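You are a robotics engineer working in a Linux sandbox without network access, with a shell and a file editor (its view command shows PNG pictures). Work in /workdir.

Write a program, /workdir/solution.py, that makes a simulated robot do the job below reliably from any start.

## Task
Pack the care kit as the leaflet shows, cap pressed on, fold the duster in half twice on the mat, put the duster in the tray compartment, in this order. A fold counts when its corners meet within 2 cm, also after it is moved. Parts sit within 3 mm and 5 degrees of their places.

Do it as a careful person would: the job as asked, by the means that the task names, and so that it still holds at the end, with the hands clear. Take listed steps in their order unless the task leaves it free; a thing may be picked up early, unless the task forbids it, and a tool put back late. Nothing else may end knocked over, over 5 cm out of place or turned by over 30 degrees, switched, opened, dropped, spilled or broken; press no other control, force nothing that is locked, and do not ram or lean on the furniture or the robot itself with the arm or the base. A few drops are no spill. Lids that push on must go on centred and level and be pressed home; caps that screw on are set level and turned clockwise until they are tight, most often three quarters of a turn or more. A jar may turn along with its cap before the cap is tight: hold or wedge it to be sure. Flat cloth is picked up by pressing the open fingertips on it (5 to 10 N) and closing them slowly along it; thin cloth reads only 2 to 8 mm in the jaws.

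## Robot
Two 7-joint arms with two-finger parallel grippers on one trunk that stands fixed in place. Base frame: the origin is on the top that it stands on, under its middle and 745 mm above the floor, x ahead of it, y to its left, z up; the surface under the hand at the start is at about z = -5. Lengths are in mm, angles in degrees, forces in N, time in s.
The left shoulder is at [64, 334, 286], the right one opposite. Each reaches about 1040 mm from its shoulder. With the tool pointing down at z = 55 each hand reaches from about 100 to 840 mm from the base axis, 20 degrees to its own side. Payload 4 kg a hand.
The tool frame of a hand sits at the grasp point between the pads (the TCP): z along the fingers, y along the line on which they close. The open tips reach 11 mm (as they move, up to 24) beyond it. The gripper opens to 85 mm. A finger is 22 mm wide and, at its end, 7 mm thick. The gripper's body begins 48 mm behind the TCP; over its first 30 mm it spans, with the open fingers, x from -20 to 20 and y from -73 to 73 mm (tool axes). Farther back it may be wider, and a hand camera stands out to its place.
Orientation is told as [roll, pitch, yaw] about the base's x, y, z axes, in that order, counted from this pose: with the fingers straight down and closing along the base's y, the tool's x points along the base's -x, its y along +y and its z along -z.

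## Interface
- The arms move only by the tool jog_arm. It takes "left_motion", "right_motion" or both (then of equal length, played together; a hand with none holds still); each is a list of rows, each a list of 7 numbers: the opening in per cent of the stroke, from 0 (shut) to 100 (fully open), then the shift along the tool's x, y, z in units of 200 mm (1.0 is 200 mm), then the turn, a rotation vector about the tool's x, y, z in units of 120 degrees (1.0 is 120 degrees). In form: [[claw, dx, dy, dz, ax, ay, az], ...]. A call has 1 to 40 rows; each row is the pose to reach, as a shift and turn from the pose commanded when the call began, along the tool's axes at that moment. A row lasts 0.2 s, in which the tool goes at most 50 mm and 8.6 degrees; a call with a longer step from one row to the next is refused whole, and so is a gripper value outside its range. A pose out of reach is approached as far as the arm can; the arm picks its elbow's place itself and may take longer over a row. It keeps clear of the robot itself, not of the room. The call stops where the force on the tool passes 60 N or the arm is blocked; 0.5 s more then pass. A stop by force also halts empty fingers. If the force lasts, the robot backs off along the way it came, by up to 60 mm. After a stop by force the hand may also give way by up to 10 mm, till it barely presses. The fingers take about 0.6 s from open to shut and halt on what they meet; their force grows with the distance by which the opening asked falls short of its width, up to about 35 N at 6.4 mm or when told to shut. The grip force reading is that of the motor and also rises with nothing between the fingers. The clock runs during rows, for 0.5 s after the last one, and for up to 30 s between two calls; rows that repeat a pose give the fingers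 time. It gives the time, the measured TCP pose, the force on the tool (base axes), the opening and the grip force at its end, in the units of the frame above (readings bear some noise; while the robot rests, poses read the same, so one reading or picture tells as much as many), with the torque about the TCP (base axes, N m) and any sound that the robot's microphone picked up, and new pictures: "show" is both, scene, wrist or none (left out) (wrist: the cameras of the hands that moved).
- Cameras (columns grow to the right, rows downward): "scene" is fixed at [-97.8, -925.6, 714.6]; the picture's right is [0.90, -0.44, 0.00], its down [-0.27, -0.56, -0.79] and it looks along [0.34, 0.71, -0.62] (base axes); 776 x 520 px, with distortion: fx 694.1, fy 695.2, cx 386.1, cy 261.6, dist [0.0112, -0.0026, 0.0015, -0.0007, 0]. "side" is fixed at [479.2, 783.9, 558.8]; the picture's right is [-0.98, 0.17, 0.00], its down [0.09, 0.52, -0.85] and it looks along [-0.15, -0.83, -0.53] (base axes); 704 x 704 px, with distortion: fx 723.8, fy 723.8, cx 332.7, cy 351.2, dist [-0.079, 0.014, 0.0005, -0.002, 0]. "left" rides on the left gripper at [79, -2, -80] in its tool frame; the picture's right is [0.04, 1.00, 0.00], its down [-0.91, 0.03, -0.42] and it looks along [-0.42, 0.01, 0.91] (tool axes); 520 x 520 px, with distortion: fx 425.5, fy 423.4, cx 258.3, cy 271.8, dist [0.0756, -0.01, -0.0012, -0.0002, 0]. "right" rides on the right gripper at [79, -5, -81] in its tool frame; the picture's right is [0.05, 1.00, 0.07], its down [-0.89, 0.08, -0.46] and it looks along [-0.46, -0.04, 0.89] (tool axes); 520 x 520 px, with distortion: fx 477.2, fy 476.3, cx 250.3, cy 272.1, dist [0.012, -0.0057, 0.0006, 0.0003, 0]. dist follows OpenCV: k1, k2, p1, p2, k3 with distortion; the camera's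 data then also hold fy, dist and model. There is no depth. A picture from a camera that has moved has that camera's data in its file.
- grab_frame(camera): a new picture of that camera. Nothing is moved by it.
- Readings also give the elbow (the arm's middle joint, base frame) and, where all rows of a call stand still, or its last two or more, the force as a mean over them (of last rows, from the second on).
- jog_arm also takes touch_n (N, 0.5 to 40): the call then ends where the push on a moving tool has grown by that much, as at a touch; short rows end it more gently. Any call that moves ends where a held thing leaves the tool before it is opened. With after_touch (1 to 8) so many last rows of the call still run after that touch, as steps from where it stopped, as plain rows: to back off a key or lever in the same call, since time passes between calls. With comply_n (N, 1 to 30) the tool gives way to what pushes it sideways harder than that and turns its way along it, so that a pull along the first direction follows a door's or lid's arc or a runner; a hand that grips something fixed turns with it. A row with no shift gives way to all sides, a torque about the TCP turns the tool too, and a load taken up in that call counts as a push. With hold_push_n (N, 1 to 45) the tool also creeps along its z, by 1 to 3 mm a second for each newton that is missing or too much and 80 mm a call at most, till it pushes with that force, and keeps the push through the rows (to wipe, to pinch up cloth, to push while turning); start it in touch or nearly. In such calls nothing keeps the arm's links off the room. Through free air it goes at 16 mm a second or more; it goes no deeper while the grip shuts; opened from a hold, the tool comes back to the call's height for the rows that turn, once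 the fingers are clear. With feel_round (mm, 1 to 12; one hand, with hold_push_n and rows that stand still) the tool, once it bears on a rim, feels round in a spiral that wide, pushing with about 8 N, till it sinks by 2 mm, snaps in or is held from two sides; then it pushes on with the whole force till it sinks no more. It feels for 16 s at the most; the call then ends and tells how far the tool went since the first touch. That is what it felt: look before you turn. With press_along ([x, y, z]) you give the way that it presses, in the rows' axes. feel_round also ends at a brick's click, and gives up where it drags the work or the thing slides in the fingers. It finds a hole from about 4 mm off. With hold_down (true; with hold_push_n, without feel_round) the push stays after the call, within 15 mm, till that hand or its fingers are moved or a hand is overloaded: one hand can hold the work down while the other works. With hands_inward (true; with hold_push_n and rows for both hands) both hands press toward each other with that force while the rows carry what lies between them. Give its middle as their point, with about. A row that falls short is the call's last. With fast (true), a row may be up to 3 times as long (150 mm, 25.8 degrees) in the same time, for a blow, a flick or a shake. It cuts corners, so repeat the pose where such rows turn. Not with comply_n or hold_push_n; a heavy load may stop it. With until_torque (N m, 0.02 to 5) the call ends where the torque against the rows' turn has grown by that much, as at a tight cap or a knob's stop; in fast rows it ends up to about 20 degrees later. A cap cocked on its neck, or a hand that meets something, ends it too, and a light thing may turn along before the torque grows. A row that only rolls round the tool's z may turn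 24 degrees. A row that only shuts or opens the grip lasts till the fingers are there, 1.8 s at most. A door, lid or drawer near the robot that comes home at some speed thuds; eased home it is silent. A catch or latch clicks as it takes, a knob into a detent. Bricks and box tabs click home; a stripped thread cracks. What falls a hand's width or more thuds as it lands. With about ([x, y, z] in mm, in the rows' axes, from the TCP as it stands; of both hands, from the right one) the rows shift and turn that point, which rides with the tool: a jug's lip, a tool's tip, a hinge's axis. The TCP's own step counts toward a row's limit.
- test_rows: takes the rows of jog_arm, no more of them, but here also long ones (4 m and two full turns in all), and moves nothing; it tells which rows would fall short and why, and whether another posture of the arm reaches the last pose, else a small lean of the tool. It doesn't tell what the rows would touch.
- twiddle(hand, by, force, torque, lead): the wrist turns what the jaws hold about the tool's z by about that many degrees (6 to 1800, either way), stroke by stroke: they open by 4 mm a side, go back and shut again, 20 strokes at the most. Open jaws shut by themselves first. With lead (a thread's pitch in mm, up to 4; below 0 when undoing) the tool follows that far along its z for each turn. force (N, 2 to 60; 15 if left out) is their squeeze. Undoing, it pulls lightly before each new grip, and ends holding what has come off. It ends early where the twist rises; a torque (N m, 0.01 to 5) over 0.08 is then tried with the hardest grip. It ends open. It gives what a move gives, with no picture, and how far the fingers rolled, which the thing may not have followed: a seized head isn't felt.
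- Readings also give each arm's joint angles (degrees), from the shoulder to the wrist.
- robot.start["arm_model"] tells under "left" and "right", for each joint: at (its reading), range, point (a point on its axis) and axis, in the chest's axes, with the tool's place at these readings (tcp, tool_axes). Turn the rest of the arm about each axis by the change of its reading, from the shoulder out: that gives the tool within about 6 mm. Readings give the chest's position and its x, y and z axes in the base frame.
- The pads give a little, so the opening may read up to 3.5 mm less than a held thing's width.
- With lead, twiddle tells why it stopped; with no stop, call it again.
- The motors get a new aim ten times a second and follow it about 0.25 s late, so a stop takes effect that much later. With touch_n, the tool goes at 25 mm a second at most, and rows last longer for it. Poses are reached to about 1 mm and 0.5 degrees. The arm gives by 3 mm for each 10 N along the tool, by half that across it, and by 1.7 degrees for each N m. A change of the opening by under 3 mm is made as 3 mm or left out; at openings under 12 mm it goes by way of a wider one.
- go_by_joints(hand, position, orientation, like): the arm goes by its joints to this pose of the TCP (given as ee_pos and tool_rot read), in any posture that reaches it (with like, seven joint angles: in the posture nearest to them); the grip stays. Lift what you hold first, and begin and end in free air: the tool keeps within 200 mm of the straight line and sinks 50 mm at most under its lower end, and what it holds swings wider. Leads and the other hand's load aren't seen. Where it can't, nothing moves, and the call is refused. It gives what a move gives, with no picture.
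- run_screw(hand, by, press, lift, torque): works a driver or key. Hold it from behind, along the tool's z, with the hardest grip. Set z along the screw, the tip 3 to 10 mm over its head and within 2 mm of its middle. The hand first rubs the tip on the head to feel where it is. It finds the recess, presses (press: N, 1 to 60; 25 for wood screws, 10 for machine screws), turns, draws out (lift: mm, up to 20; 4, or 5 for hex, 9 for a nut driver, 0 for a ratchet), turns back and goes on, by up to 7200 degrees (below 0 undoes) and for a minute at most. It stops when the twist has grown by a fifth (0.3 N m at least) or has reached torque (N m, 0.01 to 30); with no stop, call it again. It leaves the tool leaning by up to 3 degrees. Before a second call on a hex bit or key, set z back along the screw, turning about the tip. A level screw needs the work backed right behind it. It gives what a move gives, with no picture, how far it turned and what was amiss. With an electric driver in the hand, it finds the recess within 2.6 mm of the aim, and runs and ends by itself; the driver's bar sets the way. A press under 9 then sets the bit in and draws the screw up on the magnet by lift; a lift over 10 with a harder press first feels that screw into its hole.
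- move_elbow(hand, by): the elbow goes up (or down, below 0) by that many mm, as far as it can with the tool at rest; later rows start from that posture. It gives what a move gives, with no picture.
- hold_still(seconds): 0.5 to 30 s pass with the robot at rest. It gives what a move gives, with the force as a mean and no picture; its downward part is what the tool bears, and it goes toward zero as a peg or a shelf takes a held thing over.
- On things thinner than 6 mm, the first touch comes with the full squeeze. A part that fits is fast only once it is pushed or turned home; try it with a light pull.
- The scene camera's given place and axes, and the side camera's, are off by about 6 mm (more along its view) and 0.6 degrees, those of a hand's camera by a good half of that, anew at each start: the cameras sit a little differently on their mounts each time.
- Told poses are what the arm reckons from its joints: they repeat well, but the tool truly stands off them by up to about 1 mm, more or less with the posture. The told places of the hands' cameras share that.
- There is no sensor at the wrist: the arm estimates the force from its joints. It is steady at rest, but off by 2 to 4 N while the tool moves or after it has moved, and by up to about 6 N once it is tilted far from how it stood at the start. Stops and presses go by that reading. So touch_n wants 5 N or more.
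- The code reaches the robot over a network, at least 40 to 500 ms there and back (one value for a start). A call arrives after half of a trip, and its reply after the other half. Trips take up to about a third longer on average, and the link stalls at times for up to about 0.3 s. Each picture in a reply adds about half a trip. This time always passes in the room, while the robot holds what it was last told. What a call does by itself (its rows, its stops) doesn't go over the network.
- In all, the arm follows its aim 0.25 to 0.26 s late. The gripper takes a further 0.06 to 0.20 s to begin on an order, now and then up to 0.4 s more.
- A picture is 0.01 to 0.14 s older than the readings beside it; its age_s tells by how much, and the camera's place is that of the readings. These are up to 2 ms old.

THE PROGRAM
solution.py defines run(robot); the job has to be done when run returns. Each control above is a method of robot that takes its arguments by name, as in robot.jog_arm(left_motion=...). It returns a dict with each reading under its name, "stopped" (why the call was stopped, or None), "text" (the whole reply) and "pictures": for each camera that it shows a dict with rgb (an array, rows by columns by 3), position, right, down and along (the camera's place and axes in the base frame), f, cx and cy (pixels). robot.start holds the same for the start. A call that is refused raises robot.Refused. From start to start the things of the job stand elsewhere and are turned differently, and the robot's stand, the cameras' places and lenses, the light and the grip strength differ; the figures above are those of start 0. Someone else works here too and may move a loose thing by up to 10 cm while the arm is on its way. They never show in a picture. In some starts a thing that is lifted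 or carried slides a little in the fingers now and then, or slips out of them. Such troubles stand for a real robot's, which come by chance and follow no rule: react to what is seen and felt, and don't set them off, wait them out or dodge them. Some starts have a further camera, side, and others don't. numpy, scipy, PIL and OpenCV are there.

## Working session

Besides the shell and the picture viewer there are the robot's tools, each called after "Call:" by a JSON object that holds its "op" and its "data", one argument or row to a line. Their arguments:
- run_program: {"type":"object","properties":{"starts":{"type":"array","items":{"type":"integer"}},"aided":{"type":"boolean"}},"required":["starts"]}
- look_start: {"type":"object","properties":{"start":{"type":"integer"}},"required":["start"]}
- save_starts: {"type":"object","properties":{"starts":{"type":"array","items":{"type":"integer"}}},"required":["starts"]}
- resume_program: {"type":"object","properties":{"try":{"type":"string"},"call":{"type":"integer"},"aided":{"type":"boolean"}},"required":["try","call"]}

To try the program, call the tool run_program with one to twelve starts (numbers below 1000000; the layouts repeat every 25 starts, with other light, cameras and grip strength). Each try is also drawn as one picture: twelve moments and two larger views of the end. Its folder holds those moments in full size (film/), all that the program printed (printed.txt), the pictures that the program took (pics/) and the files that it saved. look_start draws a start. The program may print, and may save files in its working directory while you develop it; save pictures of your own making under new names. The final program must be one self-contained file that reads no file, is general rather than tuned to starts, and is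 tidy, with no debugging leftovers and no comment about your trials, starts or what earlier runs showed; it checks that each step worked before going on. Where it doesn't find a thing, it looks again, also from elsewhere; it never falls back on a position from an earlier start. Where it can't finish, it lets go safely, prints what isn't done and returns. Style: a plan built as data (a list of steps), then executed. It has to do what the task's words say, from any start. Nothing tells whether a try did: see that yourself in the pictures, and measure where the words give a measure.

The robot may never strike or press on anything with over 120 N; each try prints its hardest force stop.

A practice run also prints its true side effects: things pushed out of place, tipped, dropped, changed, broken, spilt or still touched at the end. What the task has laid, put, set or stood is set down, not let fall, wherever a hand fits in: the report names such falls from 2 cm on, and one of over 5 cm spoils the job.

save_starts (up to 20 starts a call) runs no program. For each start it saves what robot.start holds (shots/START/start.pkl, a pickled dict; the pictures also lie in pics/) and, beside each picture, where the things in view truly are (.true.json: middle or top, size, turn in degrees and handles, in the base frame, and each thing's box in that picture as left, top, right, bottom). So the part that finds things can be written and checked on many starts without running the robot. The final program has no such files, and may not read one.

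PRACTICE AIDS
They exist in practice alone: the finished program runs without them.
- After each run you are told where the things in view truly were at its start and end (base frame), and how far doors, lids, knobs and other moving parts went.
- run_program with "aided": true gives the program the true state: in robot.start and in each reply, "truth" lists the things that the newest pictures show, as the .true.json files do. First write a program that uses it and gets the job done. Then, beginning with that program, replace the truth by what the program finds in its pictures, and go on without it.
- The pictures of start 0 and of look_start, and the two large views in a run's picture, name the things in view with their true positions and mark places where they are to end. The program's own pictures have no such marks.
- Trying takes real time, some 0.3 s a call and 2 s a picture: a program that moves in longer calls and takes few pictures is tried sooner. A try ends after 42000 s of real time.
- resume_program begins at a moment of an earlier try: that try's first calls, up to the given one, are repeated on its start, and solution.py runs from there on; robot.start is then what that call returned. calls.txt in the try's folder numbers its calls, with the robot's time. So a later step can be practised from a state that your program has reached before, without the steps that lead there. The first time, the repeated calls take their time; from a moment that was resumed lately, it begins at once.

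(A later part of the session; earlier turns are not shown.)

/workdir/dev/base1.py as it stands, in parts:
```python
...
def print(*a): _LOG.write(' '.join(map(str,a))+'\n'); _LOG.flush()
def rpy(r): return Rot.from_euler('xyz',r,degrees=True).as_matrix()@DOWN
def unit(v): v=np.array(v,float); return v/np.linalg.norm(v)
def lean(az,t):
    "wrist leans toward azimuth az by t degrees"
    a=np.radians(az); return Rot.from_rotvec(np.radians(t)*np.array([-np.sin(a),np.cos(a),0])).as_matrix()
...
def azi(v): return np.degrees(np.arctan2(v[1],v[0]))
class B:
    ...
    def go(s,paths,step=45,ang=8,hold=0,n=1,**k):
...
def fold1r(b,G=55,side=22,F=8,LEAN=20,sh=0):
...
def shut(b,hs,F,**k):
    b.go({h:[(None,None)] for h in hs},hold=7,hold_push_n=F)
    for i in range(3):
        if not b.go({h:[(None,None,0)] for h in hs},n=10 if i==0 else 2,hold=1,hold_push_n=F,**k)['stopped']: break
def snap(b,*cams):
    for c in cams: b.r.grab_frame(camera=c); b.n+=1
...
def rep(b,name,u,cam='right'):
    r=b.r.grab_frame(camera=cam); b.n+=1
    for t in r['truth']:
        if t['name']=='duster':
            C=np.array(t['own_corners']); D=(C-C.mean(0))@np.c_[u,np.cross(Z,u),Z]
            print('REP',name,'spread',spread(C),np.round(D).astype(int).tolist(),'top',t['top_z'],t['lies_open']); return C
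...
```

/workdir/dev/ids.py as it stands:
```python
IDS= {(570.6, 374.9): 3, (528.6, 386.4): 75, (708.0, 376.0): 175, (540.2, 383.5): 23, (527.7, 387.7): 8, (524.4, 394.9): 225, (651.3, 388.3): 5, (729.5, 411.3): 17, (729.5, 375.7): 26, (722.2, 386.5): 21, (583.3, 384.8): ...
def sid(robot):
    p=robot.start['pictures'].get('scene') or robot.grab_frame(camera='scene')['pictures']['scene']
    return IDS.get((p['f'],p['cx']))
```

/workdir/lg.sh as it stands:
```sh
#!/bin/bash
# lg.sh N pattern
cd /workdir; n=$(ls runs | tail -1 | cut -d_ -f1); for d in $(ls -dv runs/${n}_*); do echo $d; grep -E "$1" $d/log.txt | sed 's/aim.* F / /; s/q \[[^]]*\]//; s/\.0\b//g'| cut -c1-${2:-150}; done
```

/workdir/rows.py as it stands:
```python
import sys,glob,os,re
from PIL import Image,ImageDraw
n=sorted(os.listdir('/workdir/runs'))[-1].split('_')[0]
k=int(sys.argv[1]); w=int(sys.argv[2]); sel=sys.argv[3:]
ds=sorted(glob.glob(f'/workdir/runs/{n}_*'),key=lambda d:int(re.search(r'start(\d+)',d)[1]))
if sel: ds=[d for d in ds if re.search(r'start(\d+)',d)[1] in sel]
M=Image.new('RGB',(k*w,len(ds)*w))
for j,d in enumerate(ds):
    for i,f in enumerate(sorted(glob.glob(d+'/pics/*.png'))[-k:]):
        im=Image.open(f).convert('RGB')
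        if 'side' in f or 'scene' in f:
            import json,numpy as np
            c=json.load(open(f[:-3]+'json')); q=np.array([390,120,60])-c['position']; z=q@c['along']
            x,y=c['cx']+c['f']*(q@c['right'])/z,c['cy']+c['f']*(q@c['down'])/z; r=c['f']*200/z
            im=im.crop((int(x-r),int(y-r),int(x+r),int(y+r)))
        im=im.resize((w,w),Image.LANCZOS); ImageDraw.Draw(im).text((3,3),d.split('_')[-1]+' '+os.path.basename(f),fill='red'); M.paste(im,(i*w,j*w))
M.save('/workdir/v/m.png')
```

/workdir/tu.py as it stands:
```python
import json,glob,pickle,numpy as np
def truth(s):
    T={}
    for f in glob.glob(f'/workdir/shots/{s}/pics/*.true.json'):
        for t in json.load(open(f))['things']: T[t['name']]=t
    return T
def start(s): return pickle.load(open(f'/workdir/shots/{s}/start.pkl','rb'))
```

```bash
cd /workdir && ./lg.sh 'REP|reach|left the' 130 | uniq; python3 rows.py 6 260
```

```text
runs/019_start0
REP lift spread 277 [[138, 5, 1], [-135, -7, 0], [-139, -4, -1], [136, 7, -1]] top 17 0.49
REP drag spread 225 [[110, 19, 1], [-106, -23, 0], [-112, -17, -1], [108, 21, -1]] top 36 0.42
REP drag spread 162 [[78, 22, 1], [-74, -27, 0], [-78, -20, -1], [74, 26, -1]] top 32 0.37
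REP hang spread 92 [[9, 29, 42], [-12, -26, -16], [-5, -19, -34], [8, 15, 8]] top 185 0.1
REP end spread 88 [[43, 25, 0], [-18, -17, 1], [-34, -17, 0], [9, 10, 0]] top 32 0.29
runs/019_start25
REP lift spread 271 [[125, 1, 0], [-124, -2, 0], [-136, -2, 0], [135, 3, 0]] top 37 0.46
REP drag spread 245 [[112, 1, 0], [-112, -8, 0], [-123, 2, 0], [122, 5, 0]] top 37 0.44
REP drag spread 216 [[98, -1, 0], [-100, -11, 0], [-107, 7, 0], [109, 5, 0]] top 37 0.43
REP hang spread 160 [[-19, 3, 9], [-29, 0, 1], [-56, 2, -5], [104, -4, -5]] top 157 0.16
REP end spread 93 [[-16, 42, -4], [9, 2, 0], [-31, -11, 8], [38, -33, -4]] top 48 0.22
runs/019_start50
#16 t52.9 r  [-3.1, -0.8, -1.4] gap 0 22.9  ['stopped in row 4 (right hand): the held thing left the tool; the commanded pose is n
REP lift spread 277 [[132, -1, 0], [-130, -2, 0], [-139, -1, 0], [137, 5, 0]] top 22 0.48
REP drag spread 277 [[132, -1, 0], [-130, -2, 0], [-139, -1, 0], [137, 5, 0]] top 23 0.48
REP hang spread 99 [[38, 24, 8], [-33, -6, -2], [-52, -13, -2], [47, -5, -2]] top 164 0.15
REP end spread 86 [[30, 35, 8], [-27, -11, -3], [-31, -25, -3], [28, 1, -3]] top 44 0.21
runs/019_start75
REP lift spread 270 [[105, -9, 0], [-112, 8, 0], [-132, 8, 0], [138, -6, 0]] top 85 0.44
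REP drag spread 231 [[78, -23, 0], [-79, 13, 0], [-114, 21, 0], [115, -11, 0]] top 85 0.43
REP drag spread 190 [[59, -29, 0], [-60, 13, 0], [-93, 27, 0], [93, -12, 0]] top 85 0.4
#24 t67.3 r  [0.2, 2, 0.3] gap 0 29.2  ['stopped in row 10 (right hand): the held thing left the tool; the commanded pose is now t
#24 t67.3 l  [-1.2, -0.1, -0.5] gap 3.6 36.2  ['stopped in row 10 (right hand): the held thing left the tool; the commanded pose i
REP hang spread 116 [[36, -15, 55], [-18, 15, 25], [-19, 7, -45], [1, -6, -36]] top 145 0.11
REP end spread 116 [[54, -40, 0], [24, 20, 0], [-48, 17, 0], [-30, 3, 0]] top 41 0.28
```

View /workdir/v/m.png

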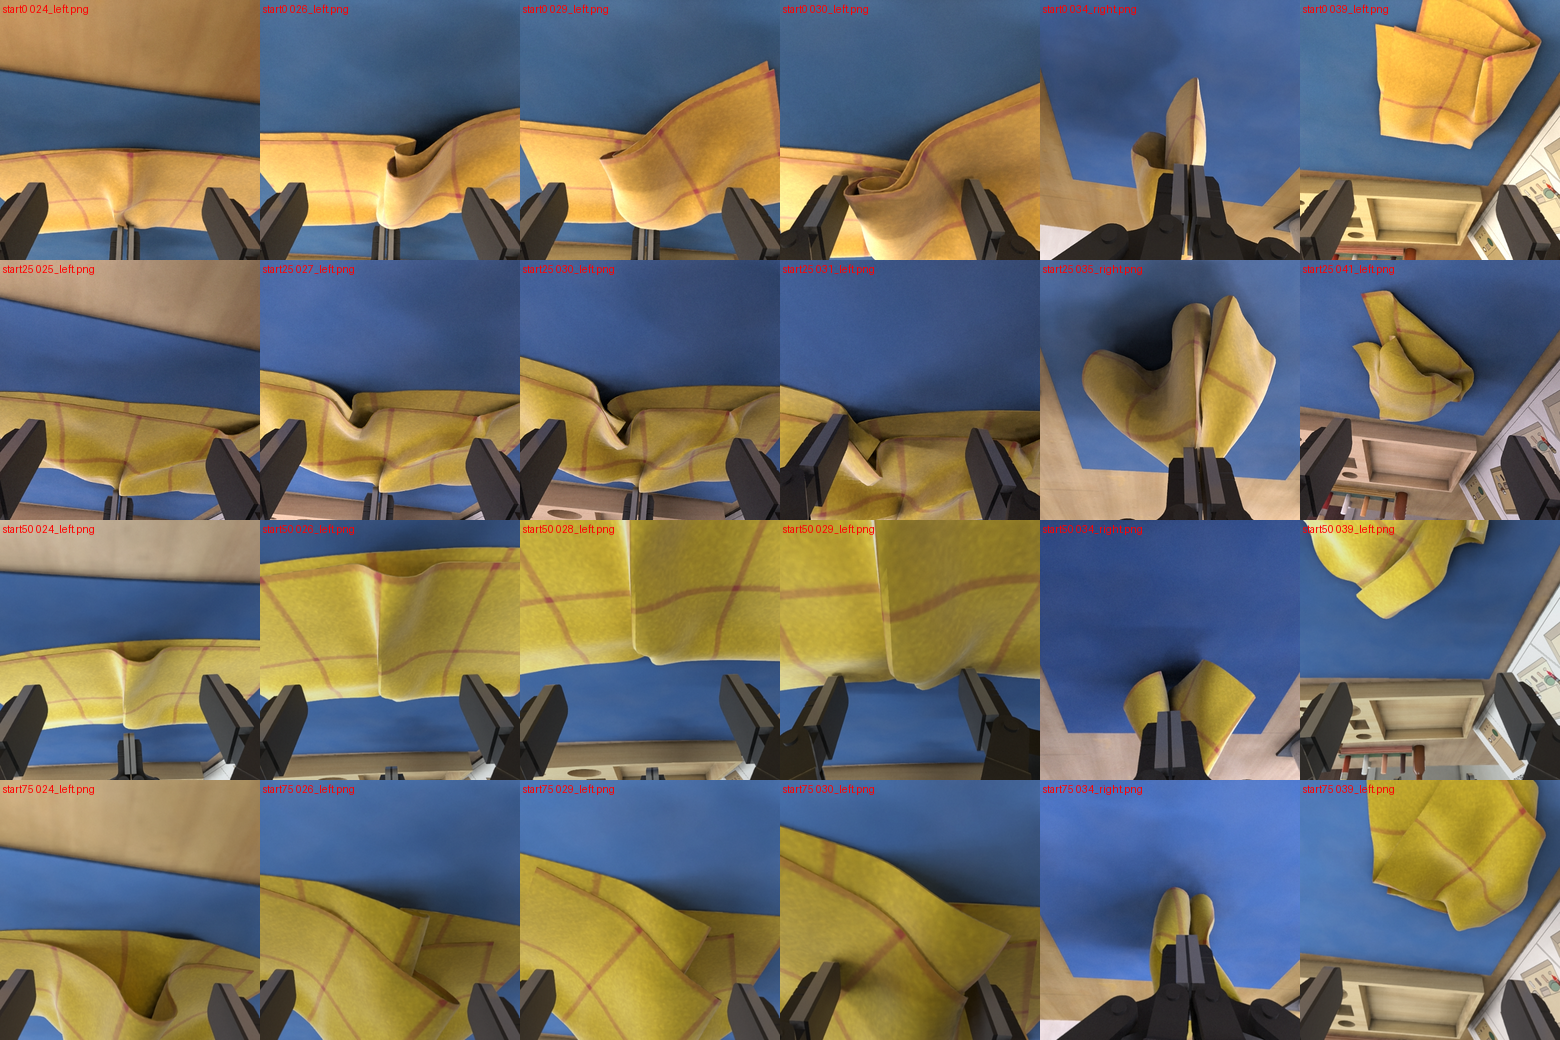

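```bash
cd /workdir && python3 -c "
from tu import *
for s in (0,6,14,16):
    T=truth(s); print(s,{k:v for k,v in T['mat'].items() if k!='box'},T['duster']['own_corners'])
"; cat dev/base1.py dev/ids.py > solution.py; cat >> solution.py <<'EOF'
def run(robot):
    b=B(robot); S=sid(robot); A,Bh='right','left'
    LE,ins,G={6:(0,-2,55),14:(20,8,55),16:(8,3,52)}[S]
    tr={t['name']:t for t in robot.start['truth']}
    C=np.array(tr['duster']['own_corners']); v=unit(C[3]-C[2]); M=tr['mat']; mc=np.array(M.get('top') or M.get('middle'))
    sh=190+32-((C.mean(0)-mc)@v+66); print('REP sh',sh)
    C=fold1r(b,sh=sh)
    u=unit(C[3]-C[2]); u[2]=0; v=np.cross(Z,u); m=(C[2]+C[3])/2; m[2]-=1; w=-v
    V={'left':rpy([0,0,azi(u)+270]),'right':rpy([0,0,azi(u)+90])}
    RR=lambda h,t: lean(azi(v if h=='left' else w),t)@V[h]
    P=lambda h,s,t: m+w*(s+11*np.cos(np.radians(t))*(1 if h=='left' else -1))+Z*11*np.sin(np.radians(t))
    R={A:RR(A,6),Bh:RR(Bh,LE)}; a={A:P(A,148,6)+Z*3,Bh:P(Bh,ins,LE)}
    b.go({Bh:[T(a[Bh]+Z*80,R[Bh],G),T(a[Bh]+Z*20,R[Bh],G),T(a[Bh]+Z*8,R[Bh],G)]},step=30,show='wrist')
    shut(b,[Bh],8); rep(b,'B',u,Bh)
    R[Bh]=RR(Bh,20); a[Bh]=P(Bh,ins,20)
    b.go({Bh:[T(a[Bh]+Z*6,R[Bh])]},step=8)
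    b.go({A:[T(a[A]+Z*80+w*40,R[A],G),T(a[A]+Z*20,R[A],G),T(a[A]+Z*8,R[A],G)]},step=30,show='wrist')
    shut(b,[A],8); rep(b,'A',u,A)
    d=u; a[A]=a[A]-w*2; a[Bh]=a[Bh]+w*2
    b.go({h:[T(a[h]+Z*150,R[h])] for h in a},step=12); rep(b,'hang',u,A); snap(b,Bh)
EOF
```

```text
0 {'name': 'mat', 'top': [373.0, 133.0, -2.0], 'size': [380.0, 350.0], 'yaw': -85.0} [[222.0, 251.0, -1.0], [274.0, -15.0, -1.0], [547.0, 39.0, -1.0], [495.0, 305.0, -1.0]]
6 {'name': 'mat', 'top': [375.0, -32.0, -4.0], 'size': [380.0, 350.0], 'yaw': -92.0} [[204.0, 78.0, -3.0], [231.0, -191.0, -3.0], [507.0, -164.0, -3.0], [481.0, 106.0, -3.0]]
14 {'name': 'mat', 'top': [321.0, -73.0, -2.0], 'size': [380.0, 350.0], 'yaw': -94.0} [[176.0, 37.0, -2.0], [176.0, -233.0, -2.0], [454.0, -233.0, -2.0], [454.0, 39.0, -2.0]]
16 {'name': 'mat', 'top': [368.0, -30.0, 0.0], 'size': [380.0, 350.0], 'yaw': -91.0} [[204.0, 66.0, 0.0], [246.0, -201.0, 0.0], [520.0, -158.0, 0.0], [478.0, 110.0, 0.0]]
```

Call:
{"op": "run_program", "data": {
  "starts": [6,14,16],
  "aided": true
}}

```text
start 6: the program ran to its end; ended at 60 s after 24 calls; force stops 0; side effects: ck duster is still touched; picture: runs/020_start6/film.png
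truly, at the start (base frame, mm): small wax tin middle [123.0, -623.0, 7.0], turned -41.0 degrees; cork block middle [447.0, -633.0, 10.0], turned -60.0 degrees; oil bottle middle [256.0, -679.0, 35.0], turned -60.0 degrees; wax brush middle [383.0, -582.0, 42.0], turned -92.0 degrees; beech wax stick middle [233.0, -578.0, 27.0], turned -92.0 degrees; walnut wax stick middle [333.0, -581.0, 27.0], turned -92.0 degrees; white wax stick middle [283.0, -579.0, 27.0], turned -92.0 degrees; bottle cap middle [562.0, -585.0, 2.0], turned 167.0 degrees; duster middle [356.0, -42.0, -2.0], its own corners [[204.0, 78.0, -3.0], [231.0, -191.0, -3.0], [507.0, -164.0, -3.0], [481.0, 106.0, -3.0]], 99% lying open; mat top [375.0, -32.0, -4.0], turned -92.0 degrees; tray compartment top [432.0, -381.0, -1.0], turned -93.0 degrees; leaflet middle [662.0, -246.0, 126.0], turned -92.0 degrees; wooden tray middle [362.0, -378.0, 8.0], turned -93.0 degrees
truly, at the end (base frame, mm): small wax tin middle [123.0, -623.0, 7.0], turned -41.0 degrees; cork block middle [447.0, -633.0, 10.0], turned -60.0 degrees; oil bottle middle [256.0, -679.0, 35.0], turned -60.0 degrees; wax brush middle [383.0, -582.0, 42.0], turned -92.0 degrees; beech wax stick middle [233.0, -578.0, 27.0], turned -92.0 degrees; walnut wax stick middle [333.0, -581.0, 27.0], turned -92.0 degrees; white wax stick middle [283.0, -579.0, 27.0], turned -92.0 degrees; bottle cap middle [562.0, -585.0, 2.0], turned 167.0 degrees; duster middle [336.0, 112.0, 82.0], its own corners [[344.0, 189.0, 25.0], [329.0, 174.0, 46.0], [304.0, 124.0, -3.0], [378.0, 114.0, -3.0]], 11% lying open; mat top [375.0, -32.0, -4.0], turned -92.0 degrees; tray compartment top [432.0, -381.0, -1.0], turned -93.0 degrees; leaflet middle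 [662.0, -246.0, 126.0], turned -92.0 degrees

start 14: the program ran to its end; ended at 63 s after 25 calls; force stops 0; side effects: ck duster is still touched; picture: runs/020_start14/film.png
truly, at the start (base frame, mm): small wax tin middle [377.0, -545.0, 9.0], turned 91.0 degrees; cork block middle [79.0, -551.0, 12.0], turned 15.0 degrees; oil bottle middle [3.0, -605.0, 37.0], turned 145.0 degrees; wax brush middle [262.0, -620.0, 44.0], turned -94.0 degrees; beech wax stick middle [163.0, -614.0, 29.0], turned -94.0 degrees; walnut wax stick middle [212.0, -617.0, 29.0], turned -94.0 degrees; white wax stick middle [312.0, -623.0, 29.0], turned -94.0 degrees; bottle cap middle [387.0, -707.0, 3.0], turned 7.0 degrees; duster middle [315.0, -97.0, -1.0], its own corners [[176.0, 37.0, -2.0], [176.0, -233.0, -2.0], [454.0, -233.0, -2.0], [454.0, 39.0, -2.0]], 99% lying open; mat top [321.0, -73.0, -2.0], turned -94.0 degrees; tray compartment top [377.0, -400.0, 1.0], turned -96.0 degrees; leaflet middle [602.0, -296.0, 127.0], turned -94.0 degrees
truly, at the end (base frame, mm): small wax tin middle [377.0, -545.0, 9.0], turned 91.0 degrees; cork block middle [79.0, -551.0, 12.0], turned 15.0 degrees; oil bottle middle [3.0, -605.0, 37.0], turned 145.0 degrees; wax brush middle [262.0, -620.0, 44.0], turned -94.0 degrees; beech wax stick middle [163.0, -614.0, 29.0], turned -94.0 degrees; walnut wax stick middle [212.0, -617.0, 29.0], turned -94.0 degrees; white wax stick middle [312.0, -623.0, 29.0], turned -94.0 degrees; bottle cap middle [387.0, -707.0, 3.0], turned 7.0 degrees; duster middle [309.0, 93.0, 89.0], its own corners [[325.0, 158.0, 24.0], [309.0, 166.0, 40.0], [310.0, 153.0, 21.0], [323.0, 152.0, 22.0]], 10% lying open; mat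 top [321.0, -73.0, -2.0], turned -94.0 degrees; tray compartment top [377.0, -400.0, 1.0], turned -96.0 degrees; leaflet middle [602.0, -296.0, 127.0], turned -94.0 degrees; wooden tray middle [307.0, -393.0, 10.0], turned -96.0 degrees

start 16: the program ran to its end; ended at 60 s after 25 calls; force stops 0; side effects: ck duster is still touched; picture: runs/020_start16/film.png
truly, at the start (base frame, mm): small wax tin middle [211.0, -667.0, 11.0], turned 131.0 degrees; cork block middle [379.0, -515.0, 14.0], turned 151.0 degrees; oil bottle middle [508.0, -544.0, 39.0], turned -63.0 degrees; wax brush middle [237.0, -578.0, 46.0], turned -91.0 degrees; beech wax stick middle [337.0, -579.0, 31.0], turned -91.0 degrees; walnut wax stick middle [387.0, -580.0, 31.0], turned -91.0 degrees; white wax stick middle [287.0, -579.0, 31.0], turned -91.0 degrees; bottle cap middle [109.0, -485.0, 5.0], turned 130.0 degrees; duster middle [362.0, -45.0, 1.0], its own corners [[204.0, 66.0, 0.0], [246.0, -201.0, 0.0], [520.0, -158.0, 0.0], [478.0, 110.0, 0.0]], 99% lying open; mat top [368.0, -30.0, 0.0], turned -91.0 degrees; tray compartment top [430.0, -340.0, 3.0], turned -91.0 degrees; leaflet middle [652.0, -207.0, 129.0], turned -92.0 degrees; wooden tray middle [360.0, -339.0, 12.0], turned -91.0 degrees
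truly, at the end (base frame, mm): small wax tin middle [211.0, -667.0, 11.0], turned 131.0 degrees; cork block middle [379.0, -515.0, 14.0], turned 151.0 degrees; oil bottle middle [508.0, -544.0, 39.0], turned -63.0 degrees; wax brush middle [237.0, -578.0, 46.0], turned -91.0 degrees; beech wax stick middle [337.0, -579.0, 31.0], turned -91.0 degrees; walnut wax stick middle [387.0, -580.0, 31.0], turned -91.0 degrees; white wax stick middle [287.0, -579.0, 31.0], turned -91.0 degrees; bottle cap middle [109.0, -485.0, 5.0], turned 130.0 degrees; duster middle [323.0, 150.0, 68.0], its own corners [[308.0, 169.0, 24.0], [327.0, 141.0, 71.0], [184.0, 166.0, -1.0], [442.0, 186.0, -3.0]], 25% lying open; mat top [368.0, -30.0, 0.0], turned -91.0 degrees; tray compartment top [430.0, -340.0, 3.0], turned -91.0 degrees; leaflet middle [652.0, -207.0, 129.0], turned -92.0 degrees; wooden tray middle [360.0, -339.0, 12.0], turned -91.0 degrees
```

```bash
cd /workdir && ./lg.sh 'REP|reach|left the|duster' 130 | uniq; python3 rows.py 6 260
```

```text
runs/020_start6
REP sh 164.85533338917915
  duster [[481, 189, -6], [203, 177, -4], [196, 176, -4], [472, 196, -6]] top 20 open 0.52
REP B spread 242 [[118, -2, 1], [-106, 2, 0], [-123, -2, 0], [111, 1, 0]] top 17 0.47
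REP A spread 243 [[117, -10, 0], [-105, 13, 0], [-125, 2, 0], [113, -5, 0]] top 29 0.45
REP hang spread 92 [[6, 38, 9], [-7, 24, 30], [-36, -23, -19], [37, -39, -19]] top 170 0.12
runs/020_start14
REP sh 180.5
  duster [[453, 154, -4], [175, 151, -4], [172, 151, -5], [450, 154, -5]] top 1 open 0.52
REP B spread 231 [[111, 1, 2], [-103, 7, 0], [-119, -5, 0], [112, -3, 0]] top 18 0.47
#20 t56.9 r  [-0.9, -1.3, 0.2] gap 48.7 0  ['stopped in row 1 (right hand): the held thing left the tool; the commanded pose is no
REP A spread 233 [[111, -5, 2], [-103, 12, 0], [-120, -1, 0], [113, -6, 0]] top 17 0.45
REP hang spread 25 [[8, 2, -3], [-7, 8, 13], [-6, -4, -6], [5, -5, -5]] top 161 0.1
runs/020_start16
REP sh 170.63112090251275
  duster [[459, 215, -3], [188, 170, 0], [184, 169, -1], [461, 180, -3]] top 15 open 0.51
REP B spread 257 [[101, 33, -1], [-90, -6, -1], [-134, -19, 2], [123, -7, -1]] top 23 0.46
#20 t54.7 r  [0.2, 1.9, -2.2] gap 42 0  ['stopped in row 2 (right hand): the held thing left the tool; the commanded pose is now t
REP A spread 257 [[101, 32, 0], [-90, -5, 0], [-134, -19, 2], [123, -8, 0]] top 29 0.45
REP hang spread 259 [[-6, 4, 1], [10, -25, 48], [-131, 6, -24], [127, 15, -26]] top 167 0.25
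```

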